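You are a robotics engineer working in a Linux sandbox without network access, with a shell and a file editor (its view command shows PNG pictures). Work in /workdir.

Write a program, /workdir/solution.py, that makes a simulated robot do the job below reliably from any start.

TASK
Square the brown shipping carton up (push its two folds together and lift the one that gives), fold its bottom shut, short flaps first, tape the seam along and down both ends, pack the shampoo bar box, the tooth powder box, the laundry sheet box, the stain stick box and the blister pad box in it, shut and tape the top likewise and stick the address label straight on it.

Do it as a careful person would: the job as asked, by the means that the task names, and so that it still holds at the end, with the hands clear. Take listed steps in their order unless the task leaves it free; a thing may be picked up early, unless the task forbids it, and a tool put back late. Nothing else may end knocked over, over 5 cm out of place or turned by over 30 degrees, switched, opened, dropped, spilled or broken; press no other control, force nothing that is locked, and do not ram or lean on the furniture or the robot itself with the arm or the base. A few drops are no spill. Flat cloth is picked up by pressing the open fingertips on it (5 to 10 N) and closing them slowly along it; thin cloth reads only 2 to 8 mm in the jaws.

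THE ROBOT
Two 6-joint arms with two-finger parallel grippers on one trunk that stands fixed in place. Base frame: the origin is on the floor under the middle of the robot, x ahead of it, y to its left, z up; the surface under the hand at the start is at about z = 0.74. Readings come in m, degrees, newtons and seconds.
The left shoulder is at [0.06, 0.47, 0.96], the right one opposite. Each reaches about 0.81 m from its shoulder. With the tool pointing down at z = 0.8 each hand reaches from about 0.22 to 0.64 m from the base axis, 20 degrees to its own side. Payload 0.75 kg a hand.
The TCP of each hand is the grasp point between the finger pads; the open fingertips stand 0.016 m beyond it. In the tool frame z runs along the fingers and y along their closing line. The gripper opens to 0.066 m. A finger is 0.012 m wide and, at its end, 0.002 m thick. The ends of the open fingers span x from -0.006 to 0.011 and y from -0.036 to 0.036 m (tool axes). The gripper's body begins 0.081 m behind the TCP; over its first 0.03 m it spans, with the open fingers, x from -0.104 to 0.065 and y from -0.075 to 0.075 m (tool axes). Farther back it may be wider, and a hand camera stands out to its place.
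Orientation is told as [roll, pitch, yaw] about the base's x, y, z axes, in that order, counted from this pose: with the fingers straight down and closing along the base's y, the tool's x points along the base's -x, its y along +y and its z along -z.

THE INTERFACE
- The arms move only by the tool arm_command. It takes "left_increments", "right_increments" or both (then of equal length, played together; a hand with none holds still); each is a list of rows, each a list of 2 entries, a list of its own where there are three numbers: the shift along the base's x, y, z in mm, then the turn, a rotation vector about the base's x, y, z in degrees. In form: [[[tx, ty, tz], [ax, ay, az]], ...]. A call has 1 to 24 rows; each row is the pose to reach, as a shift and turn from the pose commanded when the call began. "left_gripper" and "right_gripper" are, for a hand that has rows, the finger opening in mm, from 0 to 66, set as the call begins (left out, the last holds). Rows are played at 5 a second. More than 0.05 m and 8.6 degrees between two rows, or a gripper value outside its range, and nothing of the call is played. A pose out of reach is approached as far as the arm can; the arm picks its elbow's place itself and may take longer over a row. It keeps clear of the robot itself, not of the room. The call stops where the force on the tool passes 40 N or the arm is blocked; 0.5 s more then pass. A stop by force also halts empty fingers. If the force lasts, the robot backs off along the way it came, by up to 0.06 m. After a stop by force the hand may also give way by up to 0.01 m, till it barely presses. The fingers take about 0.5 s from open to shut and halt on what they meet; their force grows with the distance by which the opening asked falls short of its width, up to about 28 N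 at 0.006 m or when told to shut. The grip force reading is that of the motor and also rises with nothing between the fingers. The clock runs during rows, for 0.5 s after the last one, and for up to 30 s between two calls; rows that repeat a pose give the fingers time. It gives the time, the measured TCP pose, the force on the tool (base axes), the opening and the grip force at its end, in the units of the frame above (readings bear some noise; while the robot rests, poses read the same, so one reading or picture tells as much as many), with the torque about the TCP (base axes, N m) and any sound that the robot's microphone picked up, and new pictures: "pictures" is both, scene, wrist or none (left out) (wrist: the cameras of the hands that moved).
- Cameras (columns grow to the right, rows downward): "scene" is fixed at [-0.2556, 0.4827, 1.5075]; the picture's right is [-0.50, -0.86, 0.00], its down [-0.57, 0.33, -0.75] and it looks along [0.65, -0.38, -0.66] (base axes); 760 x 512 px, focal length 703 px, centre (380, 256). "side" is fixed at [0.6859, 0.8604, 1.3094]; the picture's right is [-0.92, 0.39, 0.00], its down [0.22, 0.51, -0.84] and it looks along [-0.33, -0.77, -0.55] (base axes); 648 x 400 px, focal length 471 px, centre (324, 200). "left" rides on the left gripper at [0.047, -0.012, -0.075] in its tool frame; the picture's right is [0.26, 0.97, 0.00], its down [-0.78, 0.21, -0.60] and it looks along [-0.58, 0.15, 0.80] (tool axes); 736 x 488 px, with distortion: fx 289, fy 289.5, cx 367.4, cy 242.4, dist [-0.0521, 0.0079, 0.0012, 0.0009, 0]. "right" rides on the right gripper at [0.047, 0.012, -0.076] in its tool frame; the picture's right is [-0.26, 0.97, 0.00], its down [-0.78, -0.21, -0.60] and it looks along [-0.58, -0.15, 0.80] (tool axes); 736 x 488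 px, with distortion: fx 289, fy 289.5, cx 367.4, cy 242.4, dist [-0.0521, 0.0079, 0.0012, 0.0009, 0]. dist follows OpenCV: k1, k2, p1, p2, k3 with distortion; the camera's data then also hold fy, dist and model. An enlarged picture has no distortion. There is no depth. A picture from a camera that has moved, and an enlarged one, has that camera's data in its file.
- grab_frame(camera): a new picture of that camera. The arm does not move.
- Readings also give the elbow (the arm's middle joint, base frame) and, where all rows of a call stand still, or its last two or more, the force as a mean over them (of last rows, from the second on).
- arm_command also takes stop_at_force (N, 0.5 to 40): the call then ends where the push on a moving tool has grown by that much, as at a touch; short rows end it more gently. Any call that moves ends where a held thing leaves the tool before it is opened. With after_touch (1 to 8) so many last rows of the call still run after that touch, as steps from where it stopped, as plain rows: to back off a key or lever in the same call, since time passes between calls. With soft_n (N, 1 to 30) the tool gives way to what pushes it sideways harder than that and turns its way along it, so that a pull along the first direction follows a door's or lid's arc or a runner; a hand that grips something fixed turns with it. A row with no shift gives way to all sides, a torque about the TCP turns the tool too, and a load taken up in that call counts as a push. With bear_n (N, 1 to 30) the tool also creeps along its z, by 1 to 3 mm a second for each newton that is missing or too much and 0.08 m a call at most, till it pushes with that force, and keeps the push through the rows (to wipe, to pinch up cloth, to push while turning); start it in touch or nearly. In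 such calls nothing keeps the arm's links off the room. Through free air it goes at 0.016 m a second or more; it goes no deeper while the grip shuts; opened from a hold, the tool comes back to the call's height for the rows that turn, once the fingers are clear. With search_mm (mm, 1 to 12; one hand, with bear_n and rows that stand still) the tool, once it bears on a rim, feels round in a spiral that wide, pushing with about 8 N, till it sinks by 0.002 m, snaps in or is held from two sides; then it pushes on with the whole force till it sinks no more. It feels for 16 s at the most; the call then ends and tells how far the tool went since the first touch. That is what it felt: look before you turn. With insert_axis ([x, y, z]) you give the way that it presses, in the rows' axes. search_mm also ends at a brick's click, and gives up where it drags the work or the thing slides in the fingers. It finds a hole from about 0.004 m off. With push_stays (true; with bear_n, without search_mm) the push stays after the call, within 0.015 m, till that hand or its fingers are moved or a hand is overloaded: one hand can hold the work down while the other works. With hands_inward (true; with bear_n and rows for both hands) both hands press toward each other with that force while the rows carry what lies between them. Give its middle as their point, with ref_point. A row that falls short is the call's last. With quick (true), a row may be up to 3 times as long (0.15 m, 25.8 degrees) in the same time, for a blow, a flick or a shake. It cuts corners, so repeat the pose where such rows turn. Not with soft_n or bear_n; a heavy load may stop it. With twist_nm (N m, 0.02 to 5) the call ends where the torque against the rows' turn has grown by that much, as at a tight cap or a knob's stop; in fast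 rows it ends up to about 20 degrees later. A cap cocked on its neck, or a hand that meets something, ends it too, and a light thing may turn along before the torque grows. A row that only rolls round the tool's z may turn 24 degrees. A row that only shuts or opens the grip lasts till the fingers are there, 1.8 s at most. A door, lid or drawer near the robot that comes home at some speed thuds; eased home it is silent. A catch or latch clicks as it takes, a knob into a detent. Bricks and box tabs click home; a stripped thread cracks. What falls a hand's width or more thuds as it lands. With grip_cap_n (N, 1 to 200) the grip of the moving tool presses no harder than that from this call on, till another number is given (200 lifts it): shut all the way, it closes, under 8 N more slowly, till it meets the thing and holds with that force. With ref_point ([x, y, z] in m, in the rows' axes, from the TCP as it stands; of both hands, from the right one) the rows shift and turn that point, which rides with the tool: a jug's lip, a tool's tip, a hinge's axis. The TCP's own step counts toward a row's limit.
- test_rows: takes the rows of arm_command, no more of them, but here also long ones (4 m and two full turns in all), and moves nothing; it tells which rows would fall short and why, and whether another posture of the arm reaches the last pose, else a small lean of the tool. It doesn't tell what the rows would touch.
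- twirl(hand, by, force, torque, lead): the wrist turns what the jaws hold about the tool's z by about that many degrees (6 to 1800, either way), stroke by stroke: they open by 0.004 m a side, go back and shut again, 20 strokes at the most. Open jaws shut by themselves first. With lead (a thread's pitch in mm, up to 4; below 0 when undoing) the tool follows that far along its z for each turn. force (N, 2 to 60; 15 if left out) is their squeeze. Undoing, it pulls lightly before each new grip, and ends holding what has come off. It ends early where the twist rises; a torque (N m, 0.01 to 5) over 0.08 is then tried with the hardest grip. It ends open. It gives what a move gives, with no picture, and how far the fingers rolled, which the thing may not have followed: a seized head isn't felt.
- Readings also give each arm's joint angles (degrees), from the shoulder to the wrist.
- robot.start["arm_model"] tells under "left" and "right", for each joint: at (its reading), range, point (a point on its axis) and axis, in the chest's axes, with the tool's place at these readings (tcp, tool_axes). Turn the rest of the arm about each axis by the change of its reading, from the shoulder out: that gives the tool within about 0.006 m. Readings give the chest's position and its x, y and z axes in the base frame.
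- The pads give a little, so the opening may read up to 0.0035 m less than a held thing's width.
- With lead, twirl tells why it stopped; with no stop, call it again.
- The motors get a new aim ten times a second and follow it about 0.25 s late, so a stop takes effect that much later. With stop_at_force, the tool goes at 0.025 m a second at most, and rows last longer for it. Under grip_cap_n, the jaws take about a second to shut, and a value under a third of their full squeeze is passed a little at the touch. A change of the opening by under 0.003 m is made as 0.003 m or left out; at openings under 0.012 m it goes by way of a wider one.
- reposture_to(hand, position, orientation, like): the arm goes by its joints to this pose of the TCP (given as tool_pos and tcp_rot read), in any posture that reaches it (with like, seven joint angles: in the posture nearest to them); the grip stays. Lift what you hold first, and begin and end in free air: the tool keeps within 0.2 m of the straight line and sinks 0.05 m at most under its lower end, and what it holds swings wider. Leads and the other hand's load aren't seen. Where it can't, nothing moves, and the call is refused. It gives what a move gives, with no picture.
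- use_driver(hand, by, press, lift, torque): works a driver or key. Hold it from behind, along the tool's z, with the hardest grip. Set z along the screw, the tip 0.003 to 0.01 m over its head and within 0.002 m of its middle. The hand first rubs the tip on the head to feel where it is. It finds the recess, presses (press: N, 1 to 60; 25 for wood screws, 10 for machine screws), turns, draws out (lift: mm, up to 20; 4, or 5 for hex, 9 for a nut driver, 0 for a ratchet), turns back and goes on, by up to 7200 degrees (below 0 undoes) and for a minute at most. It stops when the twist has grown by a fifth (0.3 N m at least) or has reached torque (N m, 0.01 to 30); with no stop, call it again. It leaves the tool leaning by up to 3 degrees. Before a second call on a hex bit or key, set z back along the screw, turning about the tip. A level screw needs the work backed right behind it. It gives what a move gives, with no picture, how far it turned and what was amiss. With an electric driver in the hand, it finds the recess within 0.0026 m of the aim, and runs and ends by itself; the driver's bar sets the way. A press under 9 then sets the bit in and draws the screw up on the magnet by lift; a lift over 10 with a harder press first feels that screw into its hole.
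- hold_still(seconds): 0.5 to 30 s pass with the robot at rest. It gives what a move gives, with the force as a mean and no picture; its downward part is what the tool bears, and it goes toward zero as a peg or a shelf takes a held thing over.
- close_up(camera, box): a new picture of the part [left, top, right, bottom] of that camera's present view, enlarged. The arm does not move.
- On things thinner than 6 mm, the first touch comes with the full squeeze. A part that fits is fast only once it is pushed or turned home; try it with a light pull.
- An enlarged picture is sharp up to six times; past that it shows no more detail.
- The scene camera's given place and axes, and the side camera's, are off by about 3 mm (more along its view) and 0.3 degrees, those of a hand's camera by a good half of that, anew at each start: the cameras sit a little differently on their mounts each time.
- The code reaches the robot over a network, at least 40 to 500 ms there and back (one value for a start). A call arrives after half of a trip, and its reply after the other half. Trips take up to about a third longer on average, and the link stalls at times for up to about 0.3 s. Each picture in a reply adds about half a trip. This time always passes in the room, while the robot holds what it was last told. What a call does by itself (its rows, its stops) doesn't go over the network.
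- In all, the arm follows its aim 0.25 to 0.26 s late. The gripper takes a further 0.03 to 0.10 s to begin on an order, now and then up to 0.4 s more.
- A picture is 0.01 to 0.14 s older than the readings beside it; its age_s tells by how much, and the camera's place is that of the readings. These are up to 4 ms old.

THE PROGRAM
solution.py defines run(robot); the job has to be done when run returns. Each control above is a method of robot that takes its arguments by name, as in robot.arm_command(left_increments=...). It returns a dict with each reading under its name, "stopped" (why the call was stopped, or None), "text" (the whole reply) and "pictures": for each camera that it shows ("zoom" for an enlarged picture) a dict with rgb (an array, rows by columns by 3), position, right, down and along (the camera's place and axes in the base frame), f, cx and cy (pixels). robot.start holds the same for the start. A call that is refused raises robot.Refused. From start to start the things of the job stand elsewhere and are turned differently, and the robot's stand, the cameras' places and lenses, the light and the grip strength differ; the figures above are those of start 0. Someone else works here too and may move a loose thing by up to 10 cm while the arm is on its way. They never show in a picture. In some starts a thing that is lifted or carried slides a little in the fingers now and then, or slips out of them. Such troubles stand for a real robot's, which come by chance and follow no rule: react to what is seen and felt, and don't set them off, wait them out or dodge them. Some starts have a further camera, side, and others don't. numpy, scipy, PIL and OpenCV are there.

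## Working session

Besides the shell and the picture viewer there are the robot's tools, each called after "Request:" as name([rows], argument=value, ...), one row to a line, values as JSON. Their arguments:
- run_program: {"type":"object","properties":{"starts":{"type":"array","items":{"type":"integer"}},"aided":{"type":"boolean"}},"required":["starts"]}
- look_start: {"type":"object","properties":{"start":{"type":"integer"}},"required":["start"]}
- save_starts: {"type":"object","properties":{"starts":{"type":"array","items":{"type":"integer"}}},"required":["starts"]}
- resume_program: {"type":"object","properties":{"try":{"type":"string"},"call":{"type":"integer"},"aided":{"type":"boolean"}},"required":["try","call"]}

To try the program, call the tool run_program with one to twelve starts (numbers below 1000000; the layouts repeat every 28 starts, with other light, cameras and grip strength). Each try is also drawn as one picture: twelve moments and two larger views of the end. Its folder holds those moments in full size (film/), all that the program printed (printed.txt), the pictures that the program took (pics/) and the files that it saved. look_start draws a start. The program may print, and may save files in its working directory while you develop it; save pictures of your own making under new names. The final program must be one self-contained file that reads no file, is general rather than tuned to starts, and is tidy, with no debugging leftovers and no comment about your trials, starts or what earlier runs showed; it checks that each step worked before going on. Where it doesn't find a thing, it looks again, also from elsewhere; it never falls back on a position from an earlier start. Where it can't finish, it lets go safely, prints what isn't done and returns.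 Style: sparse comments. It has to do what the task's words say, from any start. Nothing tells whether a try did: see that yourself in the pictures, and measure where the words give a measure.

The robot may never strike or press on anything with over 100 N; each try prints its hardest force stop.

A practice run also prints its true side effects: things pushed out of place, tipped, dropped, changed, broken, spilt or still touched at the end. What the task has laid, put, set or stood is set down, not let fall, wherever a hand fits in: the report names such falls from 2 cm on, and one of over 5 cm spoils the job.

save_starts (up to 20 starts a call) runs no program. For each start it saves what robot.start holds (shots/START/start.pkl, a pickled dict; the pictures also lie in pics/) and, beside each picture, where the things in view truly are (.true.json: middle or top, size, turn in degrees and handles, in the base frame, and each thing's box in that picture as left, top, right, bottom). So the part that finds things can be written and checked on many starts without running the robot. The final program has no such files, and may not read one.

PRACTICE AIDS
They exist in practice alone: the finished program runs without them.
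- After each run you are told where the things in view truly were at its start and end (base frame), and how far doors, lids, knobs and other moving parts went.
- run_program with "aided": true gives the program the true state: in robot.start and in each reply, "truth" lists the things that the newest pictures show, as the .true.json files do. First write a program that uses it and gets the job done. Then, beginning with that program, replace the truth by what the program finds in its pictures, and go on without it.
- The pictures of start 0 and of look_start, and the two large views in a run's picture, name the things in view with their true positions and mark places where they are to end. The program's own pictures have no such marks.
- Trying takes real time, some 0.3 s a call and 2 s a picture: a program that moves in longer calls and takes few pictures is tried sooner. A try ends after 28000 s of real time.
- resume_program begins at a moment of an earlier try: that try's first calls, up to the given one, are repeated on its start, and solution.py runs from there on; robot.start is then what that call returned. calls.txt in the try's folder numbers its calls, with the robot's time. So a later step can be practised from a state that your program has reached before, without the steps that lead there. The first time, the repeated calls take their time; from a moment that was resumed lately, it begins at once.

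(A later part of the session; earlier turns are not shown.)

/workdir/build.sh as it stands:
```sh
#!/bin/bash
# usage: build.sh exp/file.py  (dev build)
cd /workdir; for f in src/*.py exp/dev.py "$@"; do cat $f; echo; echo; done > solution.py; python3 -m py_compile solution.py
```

```bash
cd /workdir; cat exp/dev.py; cat tools/mockall.sh; cat tools/ev.sh tools/st.sh
```

```text
import json, pickle, time, sys, base64, copy, traceback
from scipy.optimize import least_squares
T0 = time.time()
LOG = open('log.txt', 'w')
HELP, UNTIL, STATES = True, None, {}
def log(*a):
    print(*a, file=LOG, flush=True)
np.set_printoptions(precision=4, suppress=True, linewidth=200)
def r1(v, k=1): return np.round(np.array(v) * k, 1).tolist()
def r0(v, k=1): return np.round(np.array(v) * k).astype(int).tolist()
def brief(o):
    if isinstance(o, tuple): return 'share %.2f' % o[3]
    p = getattr(o, 'pose', o)
    return '%s/%.0f' % (r0(p.p, 1000), p.yaw) + (' corner %.0f flaps %s' % (o.corner, r0(o.upper)) if isinstance(o, Carton) else '')
def caller():
    f = sys._getframe(2)
    while f.f_code.co_name in ('move', 'both', 'swing', 'settle', 'feel', 'unwind', 'carry_gun', '<lambda>', 'watch'): f = f.f_back
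    return '%s:%d' % (f.f_code.co_name, f.f_lineno - f.f_code.co_firstlineno)
class Spy:
    def __init__(s, robot): s.r = robot; s.start = robot.start; s.Refused = robot.Refused; s.n = 0; s.truth = {}; s.age = {}; s.last = robot.start; s.note(robot.start)
    def note(s, r):
        for t in r.get('truth') or []:
            k = t['name'].replace('brown shipping carton', 'C').strip(); s.truth[k] = t; s.age[k] = s.n
        if 'left_tool_pos' in r: s.last = r
    def __getattr__(s, name):
        def f(**k):
            r = getattr(s.r, name)(**k); s.n += 1; s.note(r)
            return r
        return f
class Dev(Job):
    def __init__(s, robot):
        spy = Spy(robot)
        if STATES:
            spy.start = dict(robot.start, pictures={c: spy.grab_frame(camera=c)['pictures'][c] for c in ('scene', 'side')})
        super().__init__(spy); s.truth = s.robot.truth; s.states = {}; s.err = vec(0, 0, 0); s.cases = []; s.k0 = 0
        for name in ('find_flat', 'find_carton', 'find_box', 'find_gun', 'find_label', 'calibrate', 'find_held_gun'): globals()[name] = s.checked(name, globals()[name])
        held = find_held_label
        def told(view, pinch):
            got = held(view, pinch); log('  held label', got and (r0(got[0], 1000), r1(got[1]))); s.keep('find_held_label', [view], (pinch,), {}, None)
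            return got
        globals()['find_held_label'] = told
        plain = share_of
        def logged(views, block, *colours):
            got = plain(views, block, *colours); who = sys._getframe(1).f_code.co_name
            if who in ('still_there', 'take_gun', 'is_labelled', 'line_up_label'): log('  share', who, '%.2f' % got)
            return got
        globals()['share_of'] = logged
        if STATES: s.thaw(STATES[min(STATES, key=lambda k: norm(s.fixed['scene'].pose.p - k))])
    def freeze(s):
        arms = {h: {k: v for k, v in vars(a).items() if k not in ('chain', 'told', 'q', 'width', 'force')} for h, a in s.arms.items()}
        own = {k: v for k, v in vars(s).items() if k not in ('robot', 'arms', 'left', 'right', 'fixed', 'states', 'cases', 'truth', 'bare', 'last_view')}
        def plain(v):
            if isinstance(v, (Pose, Block, Carton)): return (type(v).__name__, plain(vars(v)))
            if isinstance(v, np.ndarray): return ('arr', v.tolist())
            if isinstance(v, dict): return {k: plain(x) for k, x in v.items()}
            if isinstance(v, (list, tuple)): return [plain(x) for x in v]
            return v.item() if isinstance(v, np.generic) else v
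        bare = base64.b64encode(np.packbits(s.bare)).decode() if hasattr(s, 'bare') else None
        return plain(dict(arms=arms, own=own, n=s.robot.n, truth=s.truth, bare=bare, cam=s.fixed['scene'].pose.p))
    def thaw(s, state):
        def back(v):
            if isinstance(v, tuple):
                if v[0] == 'arr': return np.array(v[1])
                o = object.__new__(globals()[v[0]]); vars(o).update(back(v[1])); return o
            if isinstance(v, dict): return {k: back(x) for k, x in v.items()}
            return [back(x) for x in v] if isinstance(v, list) else v
        state = back(state)
        for h, a in s.arms.items(): vars(a).update(state['arms'][h])
        vars(s).update(state['own']); s.robot.n += state['n']
        if state['bare']: s.bare = np.unpackbits(np.frombuffer(base64.b64decode(state['bare']), np.uint8))[:len(Plan.XS) * len(Plan.YS)].reshape(len(Plan.XS), -1) > 0
        for k, v in state['truth'].items(): s.truth.setdefault(k, v); s.robot.age.setdefault(k, 0)
    def steps(s):
        all = super().steps()
        def wrapped(k, what, step):
            def f():
                s.k0 = k; s.states[s.robot.n] = s.freeze()
                log('==== [%d] %d %s t=%.0f rt=%.0f' % (s.robot.n, k, what, s.robot.last['t'], time.time() - T0)); s.done()
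                try: step()
                except (Trouble, s.robot.Refused) as e:
                    log('!!!! [%d] %s: %s' % (s.robot.n, what, str(e)[:200])); raise
            return f
        return [(what, wrapped(k, what, step)) for k, (what, step) in enumerate(all)][s.k0:UNTIL]
    def show(s, tag='', hands=HANDS):
        r = s.robot.last
        out = '[%d] %s %s' % (s.robot.n, tag, r.get('stopped') or '')
        for h in hands:
            a = s.arms[h]; p = a.pose
            out += ' | %s %s d=%s r=%s F=%s w=%.1f q=%s' % (h[0], r0(p.p, 1000), r1(-a.lag, 1000), r1(rotvec(p.R @ a.goal.R.T)), r0(r[h + '_ft_force']), a.width * 1000, r0(a.q))
        out += ' # ' + s.state()
        if s.right.cargo == 'gun': out += s.t_roller()
        extra = [l for l in r['text'].split('\n') if l and not l.startswith(('left_', 'right_', 'chest', 't:', 'stop', 'truth')) and 'joints allow' not in l]
        if extra: out += ' || ' + ' | '.join(extra)[:200]
        log(out.replace(', ', ' '))
    def move(s, left=None, right=None, **k):
        try: return super().move(left, right, **k)
        finally: s.show(caller(), [h for h, p in zip(HANDS, (left, right)) if p is not None or h in (k.get('grip') or {}) or h in (k.get('push') or {})])
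    def is_packed(s, name):
        got = super().is_packed(name); v = s.last_view; t = s.truth.get(name + ' box'); C = s.carton.pose
        floor = C @ grid(np.arange(-0.115, 0.116, 0.003), np.arange(-0.08, 0.081, 0.003), [-0.01])
        p = t and C.inv() @ (np.array(t['centre']) + s.err); want = bool(t and abs(p[0]) < 0.12 and abs(p[1]) < 0.085)
        log('  packed', name, got, np.bincount(v.kinds_at(floor), minlength=12).tolist(), t and (r0(p, 1000), t['yaw'], t.get('tilt')), 'BAD' * bool(got != want))
        return want if HELP and t else got
    def tape_wall(s, rise):
        before = s.rips; super().tape_wall(rise); log('  wall rips', s.rips - before)
    def see_tape(s):
        got = super().see_tape(); log('NOTE' if got.any() and sys._getframe(1).f_lineno - sys._getframe(1).f_code.co_firstlineno > 10 else ' ', 'tape', ''.join('#.'[int(b)] for b in got))
        return got
    def pull_in(s, arm, name, far):
        log('NOTE pull', name, arm.name, r0(s.boxes[name].pose.p, 1000), r0(far, 1000)); super().pull_in(arm, name, far)
    def recover(s, before):
        log('==== [%d] %d recover t=%.0f rt=%.0f' % (s.robot.n, s.k0, s.robot.last['t'], time.time() - T0)); s.look(hands=())
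        try: super().recover(before)
        except (Trouble, s.robot.Refused) as e:
            log('!!!! [%d] recover: %s' % (s.robot.n, str(e)[:200])); raise
    def picture(s, *a, **k):
        v = super().picture(*a, **k); v.n = s.robot.n; s.last_view = v
        return v
    def state(s):
        T = s.truth; end = 'top' if s.k0 > 12 else 'bottom'
        out = 'f=' + '/'.join('%.0f' % T['C %s %s flap' % (k, end)]['now'] if 'C %s %s flap' % (k, end) in T else '?' for k in ('front', 'right', 'back', 'left'))
        if 'C left wall' in T: out += ' c=%.0f' % T['C left wall']['now']
        if 'C' in T: t = T['C']; out += ' C=%s/%d/%d' % (r0(t['centre'], 1000), t['yaw'], t.get('tilt', 0))
        return out
    def true_flat(s):
        th = s.truth
        if 'C' in th and s.robot.age['C'] >= s.robot.n - 6 or 'C left wall' not in th: t = th['C']; F = level(*t['centre'][:2], 0.74, t['yaw'])
        else: t = th['C left wall']; R = rot(Z, heading(t['axis']) + 90); F = Pose(vec(*t['centre'][:2], 0.74) + 0.035 * R[:, 0], R)
        return F @ Pose((0.085, 0, 0))
    def true_carton(s, guess):
        T = {k: t for k, t in s.truth.items() if s.robot.age[k] > s.robot.n - 4}; names = ['front', 'right', 'back', 'left']
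        th = next((t['now'] if 'back' not in k else 180 - t['now'] for k, t in T.items() if k.endswith('wall')), s.truth['C left wall']['now'])
        best = None
        for S in (np.eye(3), rot(Z, 180), rot(X, 180), rot(Y, 180)):
            def make(x): return Carton(Pose(guess.pose.p + x[:3], from_rotvec(x[3:]) @ guess.pose.R @ S), th)
            def res(x):
                c, out = make(x), []
                for k, n in enumerate(names):
                    t = T.get('C' if k == 0 else 'C %s wall' % n)
                    if t: out += list(c.hinge(k) @ vec(0, CARD / 2, -(HALF_SHORT if k % 2 else HALF_LONG)) - t['centre'])
                    for end, w in ((1, 'bottom'), (-1, 'top')):
                        t = T.get('C %s %s flap' % (n, w))
                        if t: out += list(c.hinge(k, end) @ Pose((0, CARD / 2, 0), rot(X, t['now'])) @ vec(0, 0, FLAP / 2) - t['centre'])
                return np.r_[out, x[3:] * 1e-4]
            f = least_squares(res, np.zeros(6), x_scale=[.001] * 3 + [1] * 3, max_nfev=8)
            if best is None or f.cost < best[0].cost: best = f, make(f.x), S
        f, c, S = best
        ang = {e: [s.truth.get('C %s %s flap' % (n, w), {'now': 0})['now'] for n in names] for e, w in ((1, 'bottom'), (-1, 'top'))}
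        order = [(0, -1, 0), (1, 0, 0), (0, 1, 0), (-1, 0, 0)]
        perm = [order.index(tuple(np.rint(S @ o).astype(int))) for o in order]; e = int(round(S[2, 2]))
        return Carton(Pose(c.pose.p, c.pose.R @ S), th if e > 0 else 180 - th, np.array(ang[e])[perm], np.array(ang[-e])[perm])
    def checked(s, name, f):
        def g(views, *a, **k):
            t0 = time.process_time(); got = f(views, *a, **k); dt = time.process_time() - t0
            want, what, T = None, name, s.truth
            if not T: log('  see', name, 'NONE' if not got else brief(got)); s.keep(name, views if isinstance(views, list) else [views], a[:2], k, None) if name != 'calibrate' else None; return got
            if name == 'calibrate':
                F = s.true_flat(); s.err = (got[0].p - F.p)
                log('  cal', r1(s.err, 1000), r1(got[0].yaw - F.yaw), 'share %.2f' % got[3], [r1(o) for o in got[1].values()]); s.keep(name, views, (None, a[1]), k, F)
                return got
            if name == 'find_held_gun':
                want = s.true_held(); s.keep(name, [views], a, k, want)
                tell = lambda H: '%s/%.0f/%.0f' % (r0(H.p, 1000), np.degrees(np.arctan2(-H.R[0, 0], H.R[2, 0])), np.degrees(np.arcsin(H.R[1, 0])))
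                e = got and want and a[0].R @ (got @ ROLLER - want @ ROLLER)
                log('  see held', got and tell(got), 'true', want and tell(want), 'roller err', got and want and r0(e, 1000), '%.1fs' % dt)
                return want if HELP and want and (not got or norm(e) > 0.015) else got
            if name == 'find_flat': want = s.true_flat()
            if name == 'find_carton': want = s.true_carton(a[0])
            if name == 'find_gun' and 'red tape gun' in T: t = T['red tape gun']; want = level(*t['centre'], t['yaw'])
            if name == 'find_label' and 'address label' in T: t = T['address label']; want = level(*t['centre'], t['yaw'] + 90)
            if name == 'find_box':
                what = k.get('name') or a[0]; t = T.get(what + ' box'); near = a[1] if len(a) > 1 else None
                if t: want = Block(level(*t['centre'], t['yaw'] + (180 if near and abs(wrap(t['yaw'] - near.pose.yaw)) > 90 else 0)), BOXES[what][1])
            s.keep(name, views, a[:2], k, want)
            if want is None: log('  see', what, 'no truth', bool(got)); return got
            want = copy.copy(want); P = lambda o: getattr(o, 'pose', o)
            if isinstance(want, Pose): want = want.moved(s.err)
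            else: want.pose = want.pose.moved(s.err)
            out = '  see %s %s/%.0f ' % (what, r0(P(want).p, 1000), P(want).yaw); bad = not got
            if got:
                d, turn = P(got).p - P(want).p, wrap(P(got).yaw - P(want).yaw, 180 if name == 'find_box' else 360)
                out += 'err %s/%.1f' % (r1(d, 1000), turn); bad = norm(d) > 0.015 or abs(turn) > 8
                if name == 'find_carton': out += ' corner %.0f(%.0f) flaps %s(%s)' % (got.corner, want.corner, r0(got.upper), r0(want.upper))
            log(out, 'BAD' if got and bad else 'NONE' if bad else '', '%.1fs' % dt)
            return want if bad and HELP and (name != 'find_carton' or norm(rotvec(want.pose.R.T @ a[0].pose.R) * (abs(a[0].pose.R[2]) < 0.5)) < 15) else got
        return g
    def keep(s, name, views, a, k, want):
        def plain(v):
            if isinstance(v, (Pose, Block, Carton)): return (type(v).__name__, {k: plain(x) for k, x in vars(v).items()})
            if isinstance(v, dict): return {k: plain(x) for k, x in v.items()}
            return [plain(x) for x in v] if isinstance(v, (list, tuple)) else v
        meta = [{k: plain(x) for k, x in vars(v).items() if k in ('n', 'name', 'pose', 'slack', 'table', 'hidden', 'q', 'mount')} for v in views]
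        s.cases.append(dict(f=name, step=s.k0, views=meta, a=plain(a), k=plain(k), want=plain(want), err=s.err, truth=dict(s.truth)))
    def done(s):
        pickle.dump(s.states, open('states.pkl', 'wb')); pickle.dump(s.cases, open('cases.pkl', 'wb'))
    def t_roller(s):
        g = s.truth.get('red tape gun')
        if not g or s.robot.age['red tape gun'] < s.robot.n or not s.carton: return ''
        H = s.true_held(); L = s.carton.pose.inv() @ s.right.pose @ H
        return ' held=%s/%.0f/%.0f roller=%s' % (r0(H.p, 1000), np.degrees(np.arctan2(-H.R[0, 0], H.R[2, 0])), np.degrees(np.arcsin(H.R[1, 0])), r0(L @ ROLLER - TOP * Z, 1000))
    def true_held(s):
        g = s.truth.get('red tape gun')
        if not g or s.robot.age['red tape gun'] < s.robot.n - 4: return None
        P = s.right.pose; c = P.inv() @ (np.array(g['centre']) + s.err); a = P.R.T @ unit(np.array(g['centre']) - g['handles'][0])
        dip, side = np.degrees(np.arctan2(-a[0], a[2])), np.degrees(np.arcsin(a[1])) - 9.9
        return Pose(c, aim(toward(0, dip), Y).T @ rot(Z, side))
def run(robot):
    d = Dev(robot)
    try: d.work()
    except Exception: log(traceback.format_exc()); print('CRASH')
    finally: d.states[d.robot.n] = d.freeze(); d.done(); log('end', d.robot.n, d.robot.last['t'], time.time() - T0)
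#!/bin/bash
cd /workdir; export OMP_NUM_THREADS=1 OPENBLAS_NUM_THREADS=1
(python tools/mock.py $(seq 0 2 27) > /tmp/a.txt 2>&1 &  python tools/mock.py $(seq 1 2 27) > /tmp/b.txt 2>&1; wait); cat /tmp/a.txt /tmp/b.txt | sed -e 's/| calls.*//' -e 's/roll_over:[0-9]*r gun 4;\?//g' | grep -v '^ *$' | cut -c1-${1:-500}
#!/bin/bash
# ev.sh RUN [STARTS]: the steps, troubles and bad sightings
cd /workdir; r=$1; shift; for d in $(if [ $# = 0 ]; then ls -d runs/$(printf %03d $r)_start*; else for s in $@; do echo runs/$(printf %03d $r)_start$s; done; fi); do echo "--- $d"; 
awk '/^====/{step=$2" "$3" "$(NF-1)" "$NF; steps=steps" "$3; next} /^!!!!|BAD|NONE|Error|^  File|^end|^  cal|^NOTE/{print "   ("step")", $0} END{print "   steps:" steps}' $d/log.txt | sed -e 's/(the readings are.*//' -e 's/; the commanded.*//' -e 's/, / /g' | cut -c1-${W:-170}; done
#!/bin/bash
# st.sh RUN START STEP [width] [sed]: the log of a step
cd /workdir; awk -v k=$3 '/^====/{on=($3==k)} on' runs/$(printf %03d $1)_start$2/log.txt | sed -e 's/stopped in row \([0-9]* (.\).*measured one/STOP \1/' -e 's/ r=\[[^]]*\]//g' -e 's/ q=\[[^]]*\]//g' -e 's/  */ /g' -e "${5:-s/# f=[^ ]* c=[0-9]* C=[^/]*[^ ]*//}" | cut -c1-${4:-200}
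```

```bash
cd /workdir; time tools/mockall.sh 260
```

```text
== 0 place [38, 2] berth [37, 0] l:sh l:to drag[-7, 0]/8 
== 2 place [38, 2] berth [37, 6] l:la l:st drag[2, 5]/0 
== 4 place [38, 2] berth [37, 0] l:sh l:bl drag[-8, 3]/0 
== 6 place [38, 2] berth [37, 0] l:sh l:la drag[-9, 7]/24 
== 8 place [38, 2] berth [37, 4] pull:st 50 l:st drag[-4, -3]/22 
== 10 place [38, 4] berth [37, 14] drag[-8, 1]/0 
    fold_short:5l limit 2
== 12 place [38, 2] berth [41, 0] l:sh l:bl pull:la 50 pull:st 80 l:st drag[-5, -1]/1 
== 14 place [38, 2] berth [37, 2] l:sh pull:la 95 l:la drag[0, 5]/3 
== 16 place [38, 2] berth [37, 8] l:sh drag[-4, -5]/-11 
== 18 place [38, 2] berth [37, 0] drag[-5, 7]/-25 
== 20 place [38, 2] berth [37, 4] l:sh pull:st 65 drag[-9, -4]/-10 
== 22 place [38, 2] berth [37, 0] l:la l:st drag[-4, 4]/-3 
== 24 place [38, 2] berth [37, 0] l:to pull:bl 50 r:bl l:bl drag[-3, 3]/0 
    stow:10l limit 1
== 26 place [38, 2] berth [37, 10] l:la drag[-4, 4]/5 
    drag:17r gun -2; drag:20r gun -2;   
== 1 place [38, 2] berth [37, 0] l:sh l:bl drag[4, 9]/-5 
== 3 place [38, 2] berth [37, 0] l:sh l:st pull:bl 110 l:bl drag[-8, 3]/0 
== 5 place [38, 2] berth [37, 0] l:to l:bl pull:st 95 l:st drag[1, 5]/2 
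== 7 place [38, 2] berth [37, 2] l:to drag[-4, -3]/-99 drag[-2, -2]/-49 
== 9 place [38, 2] berth [40, 2] l:bl drag[-4, 2]/3 
    shove:19r limit 2
== 11 place [38, 2] berth [41, 5] l:bl drag[-10, -2]/0 
== 13 place [38, 2] berth [37, 0] l:sh l:to l:st r:bl l:bl drag[-7, 21]/-30 
== 15 place [38, 3] berth [37, 10] l:bl pull:st 65 l:st drag[-7, -4]/0 
== 17 place [38, 2] berth [37, 0] r:bl l:bl drag[8, 2]/0 
== 19 place [43, 3] berth [46, 6] l:bl pull:la 65 pull:st 98 l:st drag[-4, -6]/-2 
    shut_long:5l limit 1; shut_long:6l limit 1; shove:19r limit 1
== 21 place [38, 3] berth [41, 12] pull:bl 95 
    stow:10l limit 1
== 23 place [38, 2] berth [37, 0] l:sh drag[-12, -6]/0 
== 25 place [38, 2] berth [37, 5] pull:st 80 l:st drag[-8, -2]/0 
== 27 place [38, 3] berth [37, 13] l:la drag[-2, 5]/22 
real	3m16.007s
user	6m25.533s
sys	0m0.150s
```

```bash
cd /workdir; cat src/k_fold.py src/m_turn.py src/n_pack.py
```

```text
def on_short_flaps(carton, angle, out=0.0, up=0.0):
    """Each hand's lower pad against a short flap."""
    return [tip_at(carton.flap(k, angle) @ vec(0, CARD + out, 0.062) + up * Z, hand(heading(-carton.hinge(k).R[:, 1]), 62, 90), y=-0.016)
            for k in (LEFT, RIGHT)]


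def across_corners(carton, roll, jaws, up=(0, 0), along=0.085):
    """Each hand's jaws round one end of a long flap, the lower finger lying on the short flap."""
    return [carton.hinge(k) @ tip_at(vec(-along, -0.05, h - 0.004), hand(0, 30, roll + flip), y=side * jaws / 2)
            for k, flip, side, h in zip((BACK, FRONT), (180, 0), (1, -1), np.zeros(2) + up)]


def on_long_flaps(carton, angle, out=0.0, up=0.0):
    return [tip_at(carton.flap(k, angle) @ vec(-0.012, CARD + out + 0.005 * sincos(angle)[1], 0.066) + up * Z, hand(carton.yaw + turn, 47, 180))
            for k, turn in ((BACK, -8), (FRONT, 168))]


def astride_seam(carton, along, up=0.0):
    return tip_at(carton.pose @ vec(along, 0, TOP + up), hand(carton.yaw, 47, 180), -0.0025)


class Folding(Squaring):
    def fold_short(self):
        tube = self.carton
        at = lambda angle, **where: on_short_flaps(tube.but(corner=np.interp(angle, [15, 60], [tube.corner, 88])), angle, **where)
        self.touch_with((0.0025, 0, 0.016))
        self.swing(*at(0, out=0.016, up=0.06), grip=each(32))
        self.move(*at(0, out=0.016), speed=0.08)
        self.both([at(angle) for angle in (0, 15, 30, 45, 60)], speed=0.04)
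        self.both([at(angle) for angle in (80, 100, 112)], speed=0.06, rest=3)
        self.both([at(90), at(60), at(60, up=0.09)], speed=0.1)
        self.see_carton(tube.but(corner=88, upper=SHORT_IN), flaps=(4, 12, 4, 12))
        if self.carton.upper[[LEFT, RIGHT]].min() < 30:
            raise Trouble("a short flap stands up")

    def break_long(self):
        """Hold the short flaps down and bend the long flaps in over their edges."""
        carton = self.carton
        at = partial(across_corners, carton)
        self.touch_with((0.0025, 0.033, 0.016), (0.0025, -0.033, 0.016))
        self.swing(*at(10, 0.066, 0.1), grip=each(66))
        self.settle(self.left, self.right, within=0.002)
        self.both([at(10, 0.066, 0.04), at(10, 0.066, 0.01)], speed=0.08)
        self.move(*at(22, 0.066, -0.004), push=each(-14 * Z), speed=0.03)
        up = vec(self.left.tip[2], self.right.tip[2]) - carton.pose.p[2] - HALF_SHORT
        for rolls in ((22, 35, 50), (60, 72), (84, 96)):
            self.both([at(roll, 0.066, up) for roll in rolls], turn=25)
        for jaws in (56, 46):
            self.both([at(96, jaws / 1000, up)], grip=each(jaws), rest=4)
        self.both([at(80, 0.066, up + 0.004)], grip=each(66), push=each(0))
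        self.both([at(70, 0.066, up + 0.008, 0.1), at(70, 0.066, up + 0.02, 0.14), at(70, 0.066, 0.06, 0.175)], speed=0.08)
        self.see_carton(carton.but(upper=LONG_IN), flaps=(15, 8, 15, 8))
        if self.carton.upper[[FRONT, BACK]].min() < 20:
            raise Trouble("a long flap is caught behind the short ones")

    def shut_long(self):
        """Push the long flaps down. The left hand stays on the seam."""
        carton = self.carton
        at = partial(on_long_flaps, carton)
        self.touch_with((0.0025, 0, 0.016))
        self.swing(*at(32, out=0.018, up=0.05), grip=each(0))
        self.move(*at(32, out=0.018), speed=0.1)
        self.both([at(angle) for angle in (32, 45, 60, 78, 93)], speed=0.05)
        self.left.point = vec(-0.0025, 0, 0.016)
        self.move([astride_seam(carton, *key) for key in ((-0.04, 0.006), (-0.08, 0.006), (-0.08, 0))], grip={"left": 50}, speed=0.05)
        self.move(push={"left": -20 * Z})
        self.move(right=self.right.goal.moved(0.08 * Z + 0.04 * carton.pose.R[:, 0]))
        if self.left.tip[2] > carton.pose.p[2] + TOP + 0.01:
            raise Trouble("the long flaps don't go down")
        self.carton = carton.but(corner=90, upper=SHUT)
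        self.swing(right=self.facing(self.right, carton.pose.p + (-0.06, -0.28, 0.21), carton.pose.p), grip={"right": 66}, rest=1)
        self.glance()

    def hold_seam(self):
        self.left.point = vec(-0.0025, 0, 0.016)
        self.swing(astride_seam(self.carton, -0.08, 0.05), grip={"left": 56})
        self.move(astride_seam(self.carton, -0.08), speed=0.06)
        self.move(push={"left": -20 * Z})

    def leave_seam(self):
        self.move(push={"left": 0})
        self.move(self.left.goal.moved(0.08 * Z))
def round_corners(pose, corner, dip, out=0.0, up=0.0):
    """Each hand's jaws astride one of two opposite upright edges."""
    way = pose.R @ unit(np.sign(corner))
    return [tip_at(pose @ (side * corner) + side * (out - 0.011) * way + (HALF_LONG - 0.018 + up) * Z,
                   aim(toward(-50 * side, dip), -side * np.cross(Z, way))) for side in (1, -1)]


class Turning(Taping):
    def shove(self, turn=0.0):
        """Bring the carton to the work place, caught by two opposite edges, and turn it half round if `turn` is -180."""
        goal = self.place.yaw + turn
        for _ in range(6):
            start = self.carton.pose
            todo, shift = wrap(goal - start.yaw + 100) - 100, (self.place.p - start.p) * (1, 1, 0)
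            if abs(todo) < 7 and norm(shift) < 0.025:
                self.carton = self.carton.but(pose=start.turned(Z, -turn), upper=np.roll(self.carton.upper, 2 * bool(turn)))
                return
            todo += np.clip(todo / 2, -5, 5)
            corners = grid((-1, 1), (-1, 1), [0]) * (LONG / 2 + CARD, SHORT / 2 + CARD, 0)
            bearings = np.array([heading(start.R @ c) for c in corners])
            turns = np.clip(bearings + todo, 35, 150) - bearings
            k = np.argmin(np.abs(turns - todo) + 1e3 * (np.abs(bearings - 95) > 62) + 0.01 * np.abs(bearings - 90))
            pose = lambda s: start.turned(Z, s * turns[k]).moved(s * shift)
            reached = lambda dip: all(arm.ease(way) > 3 for arm, way in zip(self.arms.values(), zip(*[round_corners(pose(s), corners[k], dip, 0.012, 0.04) for s in (0, 1)])))
            dip = next(filter(reached, (77, 73, 69, 65)), 61)
            at = lambda s, **where: round_corners(pose(s), corners[k], dip, **where)
            self.touch_with((0.0025, 0, 0.016))
            self.swing(*at(0, out=0.012, up=0.05), grip=each(56))
            self.both([at(0, out=0.012), at(0)], speed=0.06)
            self.carton = self.carton.but(pose=pose(0.5))
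            self.both([at(s) for s in np.linspace(0, 1, 9)[1:]], speed=0.08)
            self.both([at(1, out=0.012), at(1, out=0.012, up=0.05)], speed=0.1)
            self.see_carton(self.carton.but(pose=pose(0.95)))
        raise Trouble("the carton can't be turned")

    def roll_over(self, end, result, spot, dip):
        """Squeeze the carton's ends between the fingertips and roll it on by a quarter turn. They grip only when nearly square to the card."""
        carton, start = self.carton, self.carton.pose

        def at(pose, out=0.0, up=0.0):
            return [(pose @ tip_at(vec(side * (LONG / 2 + CARD + out), 0.049, spot), hand(90 + 90 * side, dip, 180))).moved(up * Z) for side in (-1, 1)]

        aloft = lambda s: carton.but(pose=start.blend(end, s)).resting().pose.moved(0.022 * Z)
        squeeze = lambda pose, force: {"left": force * pose.R[:, 0], "right": -force * pose.R[:, 0]}
        self.touch_with((0.0025, 0, 0.016))
        self.swing(*at(start, 0.025, 0.03), grip=each(42))
        self.move(*at(start, 0.015))
        self.settle(self.left, self.right)
        self.move(*at(start), speed=0.03)
        self.move(push=squeeze(start, 8))
        self.carton = result
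        self.both([at(aloft(0))], speed=0.04)
        self.both([at(aloft(s)) for s in np.linspace(0, 1, 10)[1:]], speed=0.08, turn=30, push=squeeze(end, 8))
        self.both([at(end)], speed=0.03)
        self.move(push=each(0))
        self.both([at(end, 0.018), at(end, 0.025, 0.03)], speed=0.08)
        self.see_carton()

    def lay_over(self):
        if self.carton.standing:
            lying = self.carton.but(pose=self.place.moved(-0.03 * X).turned(-Y, 90)).resting()
            self.roll_over(lying.pose, lying, 0.028, 6)

    def set_upright(self):
        if not self.carton.standing:
            self.place = level(max(0.38, self.edge.p[0] + 0.07), max(0.02, self.place.p[1]), TABLE, -90)
            upright = Carton(self.place, lower=SHUT).resting()
            self.roll_over(upright.pose.turned(-Y, 180), upright, -0.058, -11)
LABEL_SPOT = level(0, -0.04, TOP, 180)


def stowed(carton, box, grip, end, roll):
    """Where the hand sets a box down in the carton: in a corner, leaning by `roll`, or across the others."""
    pose = Pose((0, 0, 0), rot(X, roll) if end else rot(Z, 22))
    body = pose @ grip @ BODY
    low, high = body.min(0), body.max(0)
    along = np.clip(end * (0.105 - box.size[0] / 2 - 0.005 * (end > 0)), -0.108 - low[0], 0.108 - high[0])
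    floor = -0.045 if end else -0.01
    return carton.pose @ pose.moved((along, -(low[1] + high[1]) / 2, floor - Block(pose, box.size).corners()[:, 2].min())) @ grip


def by_label(turn, dip, back=0.0, up=0.0):
    """The hand at the label's near end, in the label's frame."""
    return tip_at(vec(-0.039 - back, 0, up), rot(Y, dip) @ turn)


def on_label(spot, along, up=0.0):
    return spot @ tip_at(vec(along, 0, up), hand(180, 47, 180), -0.0025)


def find_held_label(view, pinch):
    """How far the label's pinched end is off the place and axes given, and by how much the label is turned in its plane."""
    def fitted(turn):
        held = lambda x: pinch @ Pose(x[:3] / 1000, rot(Y, x[4]) @ rot(Z, turn + x[3]))
        fit = Fit([view], lambda x: [LABEL.at(held(x) @ Pose(0.042 * X))], vec(15, 15, 3, 12, 3),
                  weigh((range(DARK), -1), ([WHITE], 1), ([BARE, DARK], -0.5)), 25, 0.006)
        fit.off = pinch.R @ fit.x[:3] / 1000, turn + fit.x[3]
        return fit

    fit = best_of(map(fitted, (0, 17, -17, 34, -34)), 0.6, 25)
    return fit and fit.off


class Packing(Turning):
    def stow(self, box, grip, end, roll):
        arm = self.left

        def entry():
            inside, (way, side, _) = stowed(self.carton, box, grip, end, roll), self.carton.pose.R.T
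            mouth = inside.moved((0.865 - inside.p[2]) * Z - 0.003 * np.sign(roll) * side)
            overs = [mouth.moved(0.115 * Z).turned(side, -lean).moved(-0.0012 * lean * way * (end > 0)) for lean in range(0, 25, 4)]
            return inside, mouth, next((p for p in overs if arm.chain.solve(p)[1] > 12), overs[-1])

        self.move(arm.drawn_in(arm.goal.moved((0.97 - arm.goal.p[2]) * Z)))
        self.swing(entry()[2])
        self.settle(arm, within=0.002)
        self.glance()
        inside, mouth, over = entry()
        self.move([over, mouth], speed=0.1)
        self.move(inside.moved(0.04 * Z), speed=0.06)
        self.set_down(arm, inside, min(jaws_for(box), box.size[1] + 0.013))
        self.move([inside.moved(0.04 * Z), mouth, over], speed=0.12)

    def is_packed(self, name):
        """Whether the box shows inside the carton."""
        middle = self.carton.pose.p
        self.swing(self.facing(self.left, middle + (0, 0.02, 0.23), middle), grip={"left": 66}, rest=1)
        floor = self.carton.pose @ grid(np.arange(-0.115, 0.116, 0.003), np.arange(-0.08, 0.081, 0.003), [-0.01])
        return np.sum(self.picture("left").kinds_at(floor) == BOXES[name][0]) > 15

    def pack(self, name):
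        self.zones = [Block((0, 0, 0), (0.33, 0.33, 0.1)).at(self.place)]
        for _ in range(5):
            if name in self.find_boxes():
                break
            way = self.handy(name, self.boxes[name])
            if way:
                self.pick(self.left, name, *way)
                self.stow(*way, *STOWAGE[name][2:])
                break
            if not self.put_aside([name]):
                raise Trouble(f"the {name} box can't be taken")
        if not self.is_packed(name):
            raise Trouble(f"the {name} box is not in the carton")
        del self.boxes[name]

    def take_label(self, spot):
        """Pinch the label's free end and peel it off."""
        arm, best = self.right, None
        self.see_label()
        way, blocks = self.label.R[:, 0], [b.at(self.gun) for b in GUN_HULL] + [self.carton.hull()]
        for yaw, roll, dip in grid(range(-40, 41, 10), (90, -90), (20, 28, 36, 44)):
            turn = rot(Z, yaw) @ hand(0, 0, roll)
            grasp = self.label @ by_label(turn, dip, 0.003, 0.005)
            poses = [grasp, grasp.moved(-0.035 * way), grasp.moved(0.1 * Z - 0.035 * way), spot @ by_label(turn, 25, 0.07), spot @ by_label(turn, 20, 0, 0.1)]
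            worth = min(arm.ease(poses), 15, *(1000 * arm.room(p, 0.03, blocks)[0] for p in poses[:2])) - 0.1 * abs(yaw) - 0.3 * dip
            if not best or worth > best[0]:
                best = worth, turn, grasp
        _, self.label_turn, grasp = best
        arm.point = vec(0.0025, 0, 0.016)
        self.swing(right=grasp.moved(0.1 * Z - 0.035 * way), grip={"right": 30})
        self.move(right=grasp.moved(-0.035 * way))
        self.settle(arm, tries=2)
        self.move(right=grasp, speed=0.04)
        self.move(grip={"right": 0}, rest=4)
        arm.cargo = "label"
        self.move(right=[grasp.moved(0.015 * Z - 0.01 * way), grasp.moved(0.05 * Z - 0.03 * way)], speed=0.035)
        self.move(right=grasp.moved(0.12 * Z - 0.03 * way), speed=0.06)

    def line_up_label(self):
        """Hang the label over its spot, look at it and set it straight. Gives the spot, and where the hand has to aim."""
        target = self.carton.pose @ LABEL_SPOT
        over = lambda up: target @ by_label(self.label_turn, 20, -0.018, up)
        post = lambda x: self.facing(self.left, target.p + (x, 0.1, 0.17), target.p + 0.05 * Z)
        self.swing(post(-0.02), over(0.11), grip={"left": 66}, speed=0.12, rest=1)
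        target = spot = self.glance().pose @ LABEL_SPOT
        pinch = spot @ Pose((-0.021, 0, 0.08), rot(Y, 33))
        for k in range(4):
            self.move(right=over(0.08), speed=0.06, rest=1)
            self.settle(self.right)
            view = self.picture("left")
            seen = find_held_label(view, pinch)
            if seen:
                shift, turn = seen[0] * (1, 1, 0), seen[1]
                target, self.label_turn = target.moved(-shift), rot(Z, -turn) @ self.label_turn
                if norm(shift) < 0.005 and abs(turn) < 2.5:
                    break
            elif k and share_of([view], LABEL.at(pinch @ Pose(0.042 * X)), WHITE, BARE) < 0.15:
                self.right.empty()
                raise Trouble("the label is not in the hand")
            else:
                self.swing(post(0.025 * k), rest=1)
        return spot, target

    def is_labelled(self):
        return share_of(self.look(self.carton.pose.p), LABEL.at(self.carton.pose @ LABEL_SPOT), WHITE, BARE) > 0.5

    def lay_label(self):
        """Lay the label beside the tape, far end first, and hold that end down while the fingers leave the other."""
        if not self.right.cargo:
            if self.label_turn is not None and self.is_labelled():
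                return
            self.take_label(self.carton.pose @ LABEL_SPOT)
        spot, target = self.line_up_label()
        at = lambda back, up, dip: target @ by_label(self.label_turn, dip, back, up)
        self.touch_with((-0.0025, 0, 0.016), (0.0025, 0, 0.016))
        self.swing(on_label(spot, 0.1, 0.07), grip={"left": 50})
        self.move(right=[at(-0.018, 0.052, 20), at(-0.012, 0.04, 21), at(-0.005, 0.025, 23), at(0, 0.008, 25)], speed=0.03)
        self.move([on_label(spot, 0.045, 0.03), on_label(spot, 0.045)], speed=0.06)
        self.move(push={"left": -5 * Z})
        self.right.empty()
        self.move(right=at(0, 0.013, 25), grip={"right": 12}, rest=2)
        self.move(right=at(0.025, 0.013, 25), speed=0.02)
        self.move(right=[at(0.07, 0.03, 25), at(0.1, 0.12, 25)], speed=0.06)

    def press_label(self):
        spot = self.carton.pose @ LABEL_SPOT
        if not self.left.push.any():
            self.swing(on_label(spot, 0.045, 0.02), grip={"left": 50})
        for along, jaws in ((0.015, 50), (-0.015, 50), (-0.045, 50), (-0.045, 0), (-0.015, 0), (0.015, 0), (0.045, 0)):
            self.move(self.left.goal.moved(0.015 * Z), push={"left": 0})
            self.move(on_label(spot, along, 0.015), grip={"left": jaws})
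            self.move(on_label(spot, along), push={"left": -6 * Z}, speed=0.04)
        self.move(self.left.goal.moved(0.08 * Z), push={"left": 0})
        self.see_carton()
        if not self.is_labelled():
            raise Trouble("the label is not on the carton")
```

```bash
cd /workdir; echo "HELP = False" > exp/nohelp.py; ./build.sh exp/nohelp.py; rm -rf old/src_069; cp -r src old/src_069
```

```text
(no output)
```

Request:
run_program(starts=[219183,118605,699399,249364,54817,388059,175041,898035,470874,23,2,10], aided=true)

```text
start 219183: the program ran to its end; ended at 1136 s after 725 calls; force stops 0; side effects: none; picture: runs/069_start219183/film.png
truly, at the start (base frame, m): brown shipping carton middle [0.42, 0.161, 0.742], turned -113.0 degrees; shampoo bar box middle [0.474, 0.63, 0.757], turned 33.0 degrees; brown shipping carton inside top [0.379, 0.179, 0.828], turned -113.0 degrees; tooth powder box middle [0.329, 0.606, 0.758], turned 56.0 degrees; laundry sheet box middle [0.29, 0.402, 0.755], turned 141.0 degrees; stain stick box middle [0.515, 0.398, 0.756], turned -81.0 degrees; blister pad box middle [0.522, 0.535, 0.753], turned -90.0 degrees; address label middle [0.453, -0.387, 0.815], turned -83.0 degrees; brown shipping carton back bottom flap middle [0.266, 0.042, 0.752], turned to 0.0 degrees (shut 90.0, open 0.0); brown shipping carton right bottom flap middle [0.256, 0.008, 0.745], turned to -0.0 degrees (shut 90.0, open 0.0); brown shipping carton back wall middle [0.353, 0.005, 0.752], turned to 178.0 degrees (shut 90.0, open 0.0); brown shipping carton front bottom flap middle [0.334, 0.198, 0.742], turned to 0.0 degrees (shut 90.0, open 0.0); brown shipping carton back top flap middle [0.439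, -0.032, 0.752], turned to 0.0 degrees (shut 90.0, open 0.0); brown shipping carton left bottom flap middle [0.351, 0.229, 0.749], turned to 0.0 degrees (shut 90.0, open 0.0); brown shipping carton left wall middle [0.434, 0.193, 0.749], turned to 2.0 degrees (shut 90.0, open 0.0); brown shipping carton front top flap middle [0.506, 0.124, 0.742], turned to 0.0 degrees (shut 90.0, open 0.0)
truly, at the end (base frame, m): brown shipping carton middle [0.47, 0.036, 0.792], turned -85.0 degrees; laundry sheet box middle [0.379, 0.024, 0.795], turned 118.0 degrees; address label middle [0.341, 0.03, 0.845], turned 6.0 degrees; brown shipping carton right top flap middle [0.391, -0.047, 0.839], turned to 90.0 degrees (shut 90.0, open 0.0); brown shipping carton left top flap middle [0.374, 0.11, 0.839], turned to 90.0 degrees (shut 90.0, open 0.0); brown shipping carton left wall middle [0.372, 0.153, 0.792], turned to 92.0 degrees (shut 90.0, open 0.0); brown shipping carton right wall middle [0.393, -0.09, 0.792], turned to 92.0 degrees (shut 90.0, open 0.0); label feeder middle [0.479, -0.384, 0.777], turned -83.0 degrees; red tape gun middle [0.496, -0.172, 0.769], turned 21.0 degrees; brown shipping carton back top flap middle [0.339, 0.031, 0.843], turned to 90.2 degrees (shut 90.0, open 0.0); brown shipping carton front top flap middle [0.427, 0.032, 0.843], turned to 90.2 degrees (shut 90.0, open 0.0); brown shipping carton back wall middle [0.296, 0.027, 0.792], turned to 88.0 degrees (shut 90.0, open 0.0); brown shipping carton back bottom flap middle [0.339, 0.031, 0.742], turned to 90.0 degrees (shut 90.0, open 0.0)
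truly, parts that move: brown shipping carton back bottom flap turns from 90 (shut) to 0 (open) degrees: 0 at the start, -9.2 to 90.3 on the way, 90 at the end; brown shipping carton right bottom flap turns from 90 (shut) to 0 (open) degrees: -0 at the start, -0 to 104.4 on the way, 89.7 at the end; brown shipping carton back wall turns from 90 (shut) to 0 (open) degrees: 178 at the start, 45 to 178 on the way, 88 at the end; brown shipping carton front bottom flap turns from 90 (shut) to 0 (open) degrees: 0 at the start, -3.9 to 90.3 on the way, 90 at the end; brown shipping carton back top flap turns from 90 (shut) to 0 (open) degrees: 0 at the start, -1.2 to 90.3 on the way, 90.2 at the end; brown shipping carton left bottom flap turns from 90 (shut) to 0 (open) degrees: 0 at the start, 0 to 103.8 on the way, 89.7 at the end; brown shipping carton left wall turns from 90 (shut) to 0 (open) degrees: 2 at the start, 2 to 135 on the way, 92 at the end; brown shipping carton front top flap turns from 90 (shut) to 0 (open) degrees: 0 at the start, 0 to 90.3 on the way, 90.2 at the end

start 118605: the program ran to its end; ended at 1250 s after 711 calls; force stops 0; side effects: none; picture: runs/069_start118605/film.png
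truly, at the start (base frame, m): brown shipping carton middle [0.453, 0.155, 0.742], turned -90.0 degrees; shampoo bar box middle [0.405, 0.389, 0.757], turned 78.0 degrees; brown shipping carton inside top [0.408, 0.155, 0.828], turned -90.0 degrees; tooth powder box middle [0.633, 0.398, 0.758], turned 109.0 degrees; laundry sheet box middle [0.67, 0.177, 0.755], turned 175.0 degrees; stain stick box middle [0.621, 0.054, 0.756], turned 87.0 degrees; blister pad box middle [0.679, 0.301, 0.753], turned -1.0 degrees; address label middle [0.563, -0.38, 0.815], turned -90.0 degrees; brown shipping carton back bottom flap middle [0.359, -0.015, 0.752], turned to 0.0 degrees (shut 90.0, open 0.0); brown shipping carton right bottom flap middle [0.363, -0.05, 0.745], turned to -0.0 degrees (shut 90.0, open 0.0); brown shipping carton back wall middle [0.453, -0.015, 0.752], turned to 178.0 degrees (shut 90.0, open 0.0); brown shipping carton right wall middle [0.453, -0.05, 0.745], turned to 2.0 degrees (shut 90.0, open 0.0); brown shipping carton front bottom flap middle [0.359, 0.155, 0.742], turned to 0.0 degrees (shut 90.0, open 0.0); brown shipping carton left bottom flap middle [0.363, 0.19, 0.749], turned to 0.0 degrees (shut 90.0, open 0.0); brown shipping carton left wall middle [0.453, 0.19, 0.749], turned to 2.0 degrees (shut 90.0, open 0.0); brown shipping carton left top flap middle [0.543, 0.19, 0.749], turned to 0.0 degrees (shut 90.0, open 0.0)
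truly, at the end (base frame, m): brown shipping carton middle [0.46, 0.023, 0.792], turned -89.0 degrees; laundry sheet box middle [0.353, 0.058, 0.796], turned -67.0 degrees; address label middle [0.331, 0.025, 0.845], turned 1.0 degrees; brown shipping carton right top flap middle [0.374, -0.056, 0.839], turned to 89.9 degrees (shut 90.0, open 0.0); brown shipping carton right wall middle [0.374, -0.099, 0.792], turned to 90.0 degrees (shut 90.0, open 0.0); brown shipping carton left top flap middle [0.372, 0.101, 0.839], turned to 89.9 degrees (shut 90.0, open 0.0); brown shipping carton left wall middle [0.372, 0.145, 0.792], turned to 90.0 degrees (shut 90.0, open 0.0); red tape gun middle [0.469, -0.244, 0.769], turned 10.0 degrees; brown shipping carton back top flap middle [0.329, 0.022, 0.843], turned to 90.2 degrees (shut 90.0, open 0.0); brown shipping carton front top flap middle [0.416, 0.023, 0.843], turned to 90.2 degrees (shut 90.0, open 0.0); brown shipping carton back wall middle [0.286, 0.022, 0.792], turned to 90.0 degrees (shut 90.0, open 0.0); label feeder middle [0.589, -0.38, 0.777], turned -90.0 degrees; brown shipping carton back bottom flap middle [0.329, 0.022, 0.742], turned to 90.0 degrees (shut 90.0, open 0.0); brown shipping carton front bottom flap middle [0.416, 0.023, 0.742], turned to 90.0 degrees (shut 90.0, open 0.0)
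truly, parts that move: brown shipping carton back bottom flap turns from 90 (shut) to 0 (open) degrees: 0 at the start, -9.4 to 90.3 on the way, 90 at the end; brown shipping carton right bottom flap turns from 90 (shut) to 0 (open) degrees: -0 at the start, -0 to 105.6 on the way, 89.7 at the end; brown shipping carton back wall turns from 90 (shut) to 0 (open) degrees: 178 at the start, 45 to 178 on the way, 90 at the end; brown shipping carton right wall turns from 90 (shut) to 0 (open) degrees: 2 at the start, 2 to 135 on the way, 90 at the end; brown shipping carton front bottom flap turns from 90 (shut) to 0 (open) degrees: 0 at the start, -3.3 to 90.3 on the way, 90 at the end; brown shipping carton left bottom flap turns from 90 (shut) to 0 (open) degrees: 0 at the start, 0 to 105.2 on the way, 89.7 at the end; brown shipping carton left wall turns from 90 (shut) to 0 (open) degrees: 2 at the start, 2 to 135 on the way, 90 at the end; brown shipping carton left top flap turns from 90 (shut) to 0 (open) degrees: 0 at the start, 0 to 107.9 on the way, 89.9 at the end

start 699399: the program ran to its end; ended at 1061 s after 693 calls; force stops 0; side effects: none; picture: runs/069_start699399/film.png
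truly, at the start (base frame, m): brown shipping carton middle [0.436, 0.22, 0.742], turned -89.0 degrees; shampoo bar box middle [0.632, 0.488, 0.757], turned -11.0 degrees; brown shipping carton inside top [0.391, 0.219, 0.828], turned -89.0 degrees; tooth powder box middle [0.495, 0.569, 0.758], turned 104.0 degrees; laundry sheet box middle [0.375, 0.467, 0.755], turned 158.0 degrees; stain stick box middle [0.647, 0.148, 0.756], turned 90.0 degrees; blister pad box middle [0.704, 0.355, 0.753], turned 129.0 degrees; address label middle [0.683, -0.309, 0.815], turned -81.0 degrees; brown shipping carton back bottom flap middle [0.345, 0.049, 0.752], turned to 0.0 degrees (shut 90.0, open 0.0); brown shipping carton back wall middle [0.439, 0.05, 0.752], turned to 178.0 degrees (shut 90.0, open 0.0); brown shipping carton front bottom flap middle [0.342, 0.218, 0.742], turned to 0.0 degrees (shut 90.0, open 0.0); brown shipping carton left bottom flap middle [0.346, 0.254, 0.749], turned to 0.0 degrees (shut 90.0, open 0.0); brown shipping carton back top flap middle [0.533, 0.052, 0.752], turned to 0.0 degrees (shut 90.0, open 0.0); brown shipping carton left wall middle [0.435, 0.255, 0.749], turned to 2.0 degrees (shut 90.0, open 0.0); red tape gun middle [0.465, -0.184, 0.769], turned 7.0 degrees; brown shipping carton left top flap middle [0.525, 0.257, 0.749], turned to 0.0 degrees (shut 90.0, open 0.0)
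truly, at the end (base frame, m): brown shipping carton middle [0.476, 0.059, 0.792], turned -89.0 degrees; laundry sheet box middle [0.382, 0.06, 0.795], turned -67.0 degrees; address label middle [0.348, 0.063, 0.845], turned 1.0 degrees; brown shipping carton right top flap middle [0.391, -0.018, 0.839], turned to 89.9 degrees (shut 90.0, open 0.0); brown shipping carton left top flap middle [0.387, 0.14, 0.839], turned to 89.9 degrees (shut 90.0, open 0.0); brown shipping carton right wall middle [0.39, -0.061, 0.792], turned to 91.6 degrees (shut 90.0, open 0.0); brown shipping carton left wall middle [0.387, 0.183, 0.792], turned to 91.6 degrees (shut 90.0, open 0.0); red tape gun middle [0.464, -0.185, 0.769], turned 7.0 degrees; brown shipping carton back top flap middle [0.345, 0.063, 0.843], turned to 90.2 degrees (shut 90.0, open 0.0); brown shipping carton front top flap middle [0.432, 0.059, 0.843], turned to 90.2 degrees (shut 90.0, open 0.0); brown shipping carton back wall middle [0.302, 0.062, 0.792], turned to 88.4 degrees (shut 90.0, open 0.0); brown shipping carton back bottom flap middle [0.345, 0.063, 0.742], turned to 90.0 degrees (shut 90.0, open 0.0); brown shipping carton front bottom flap middle [0.432, 0.059, 0.742], turned to 90.0 degrees (shut 90.0, open 0.0)
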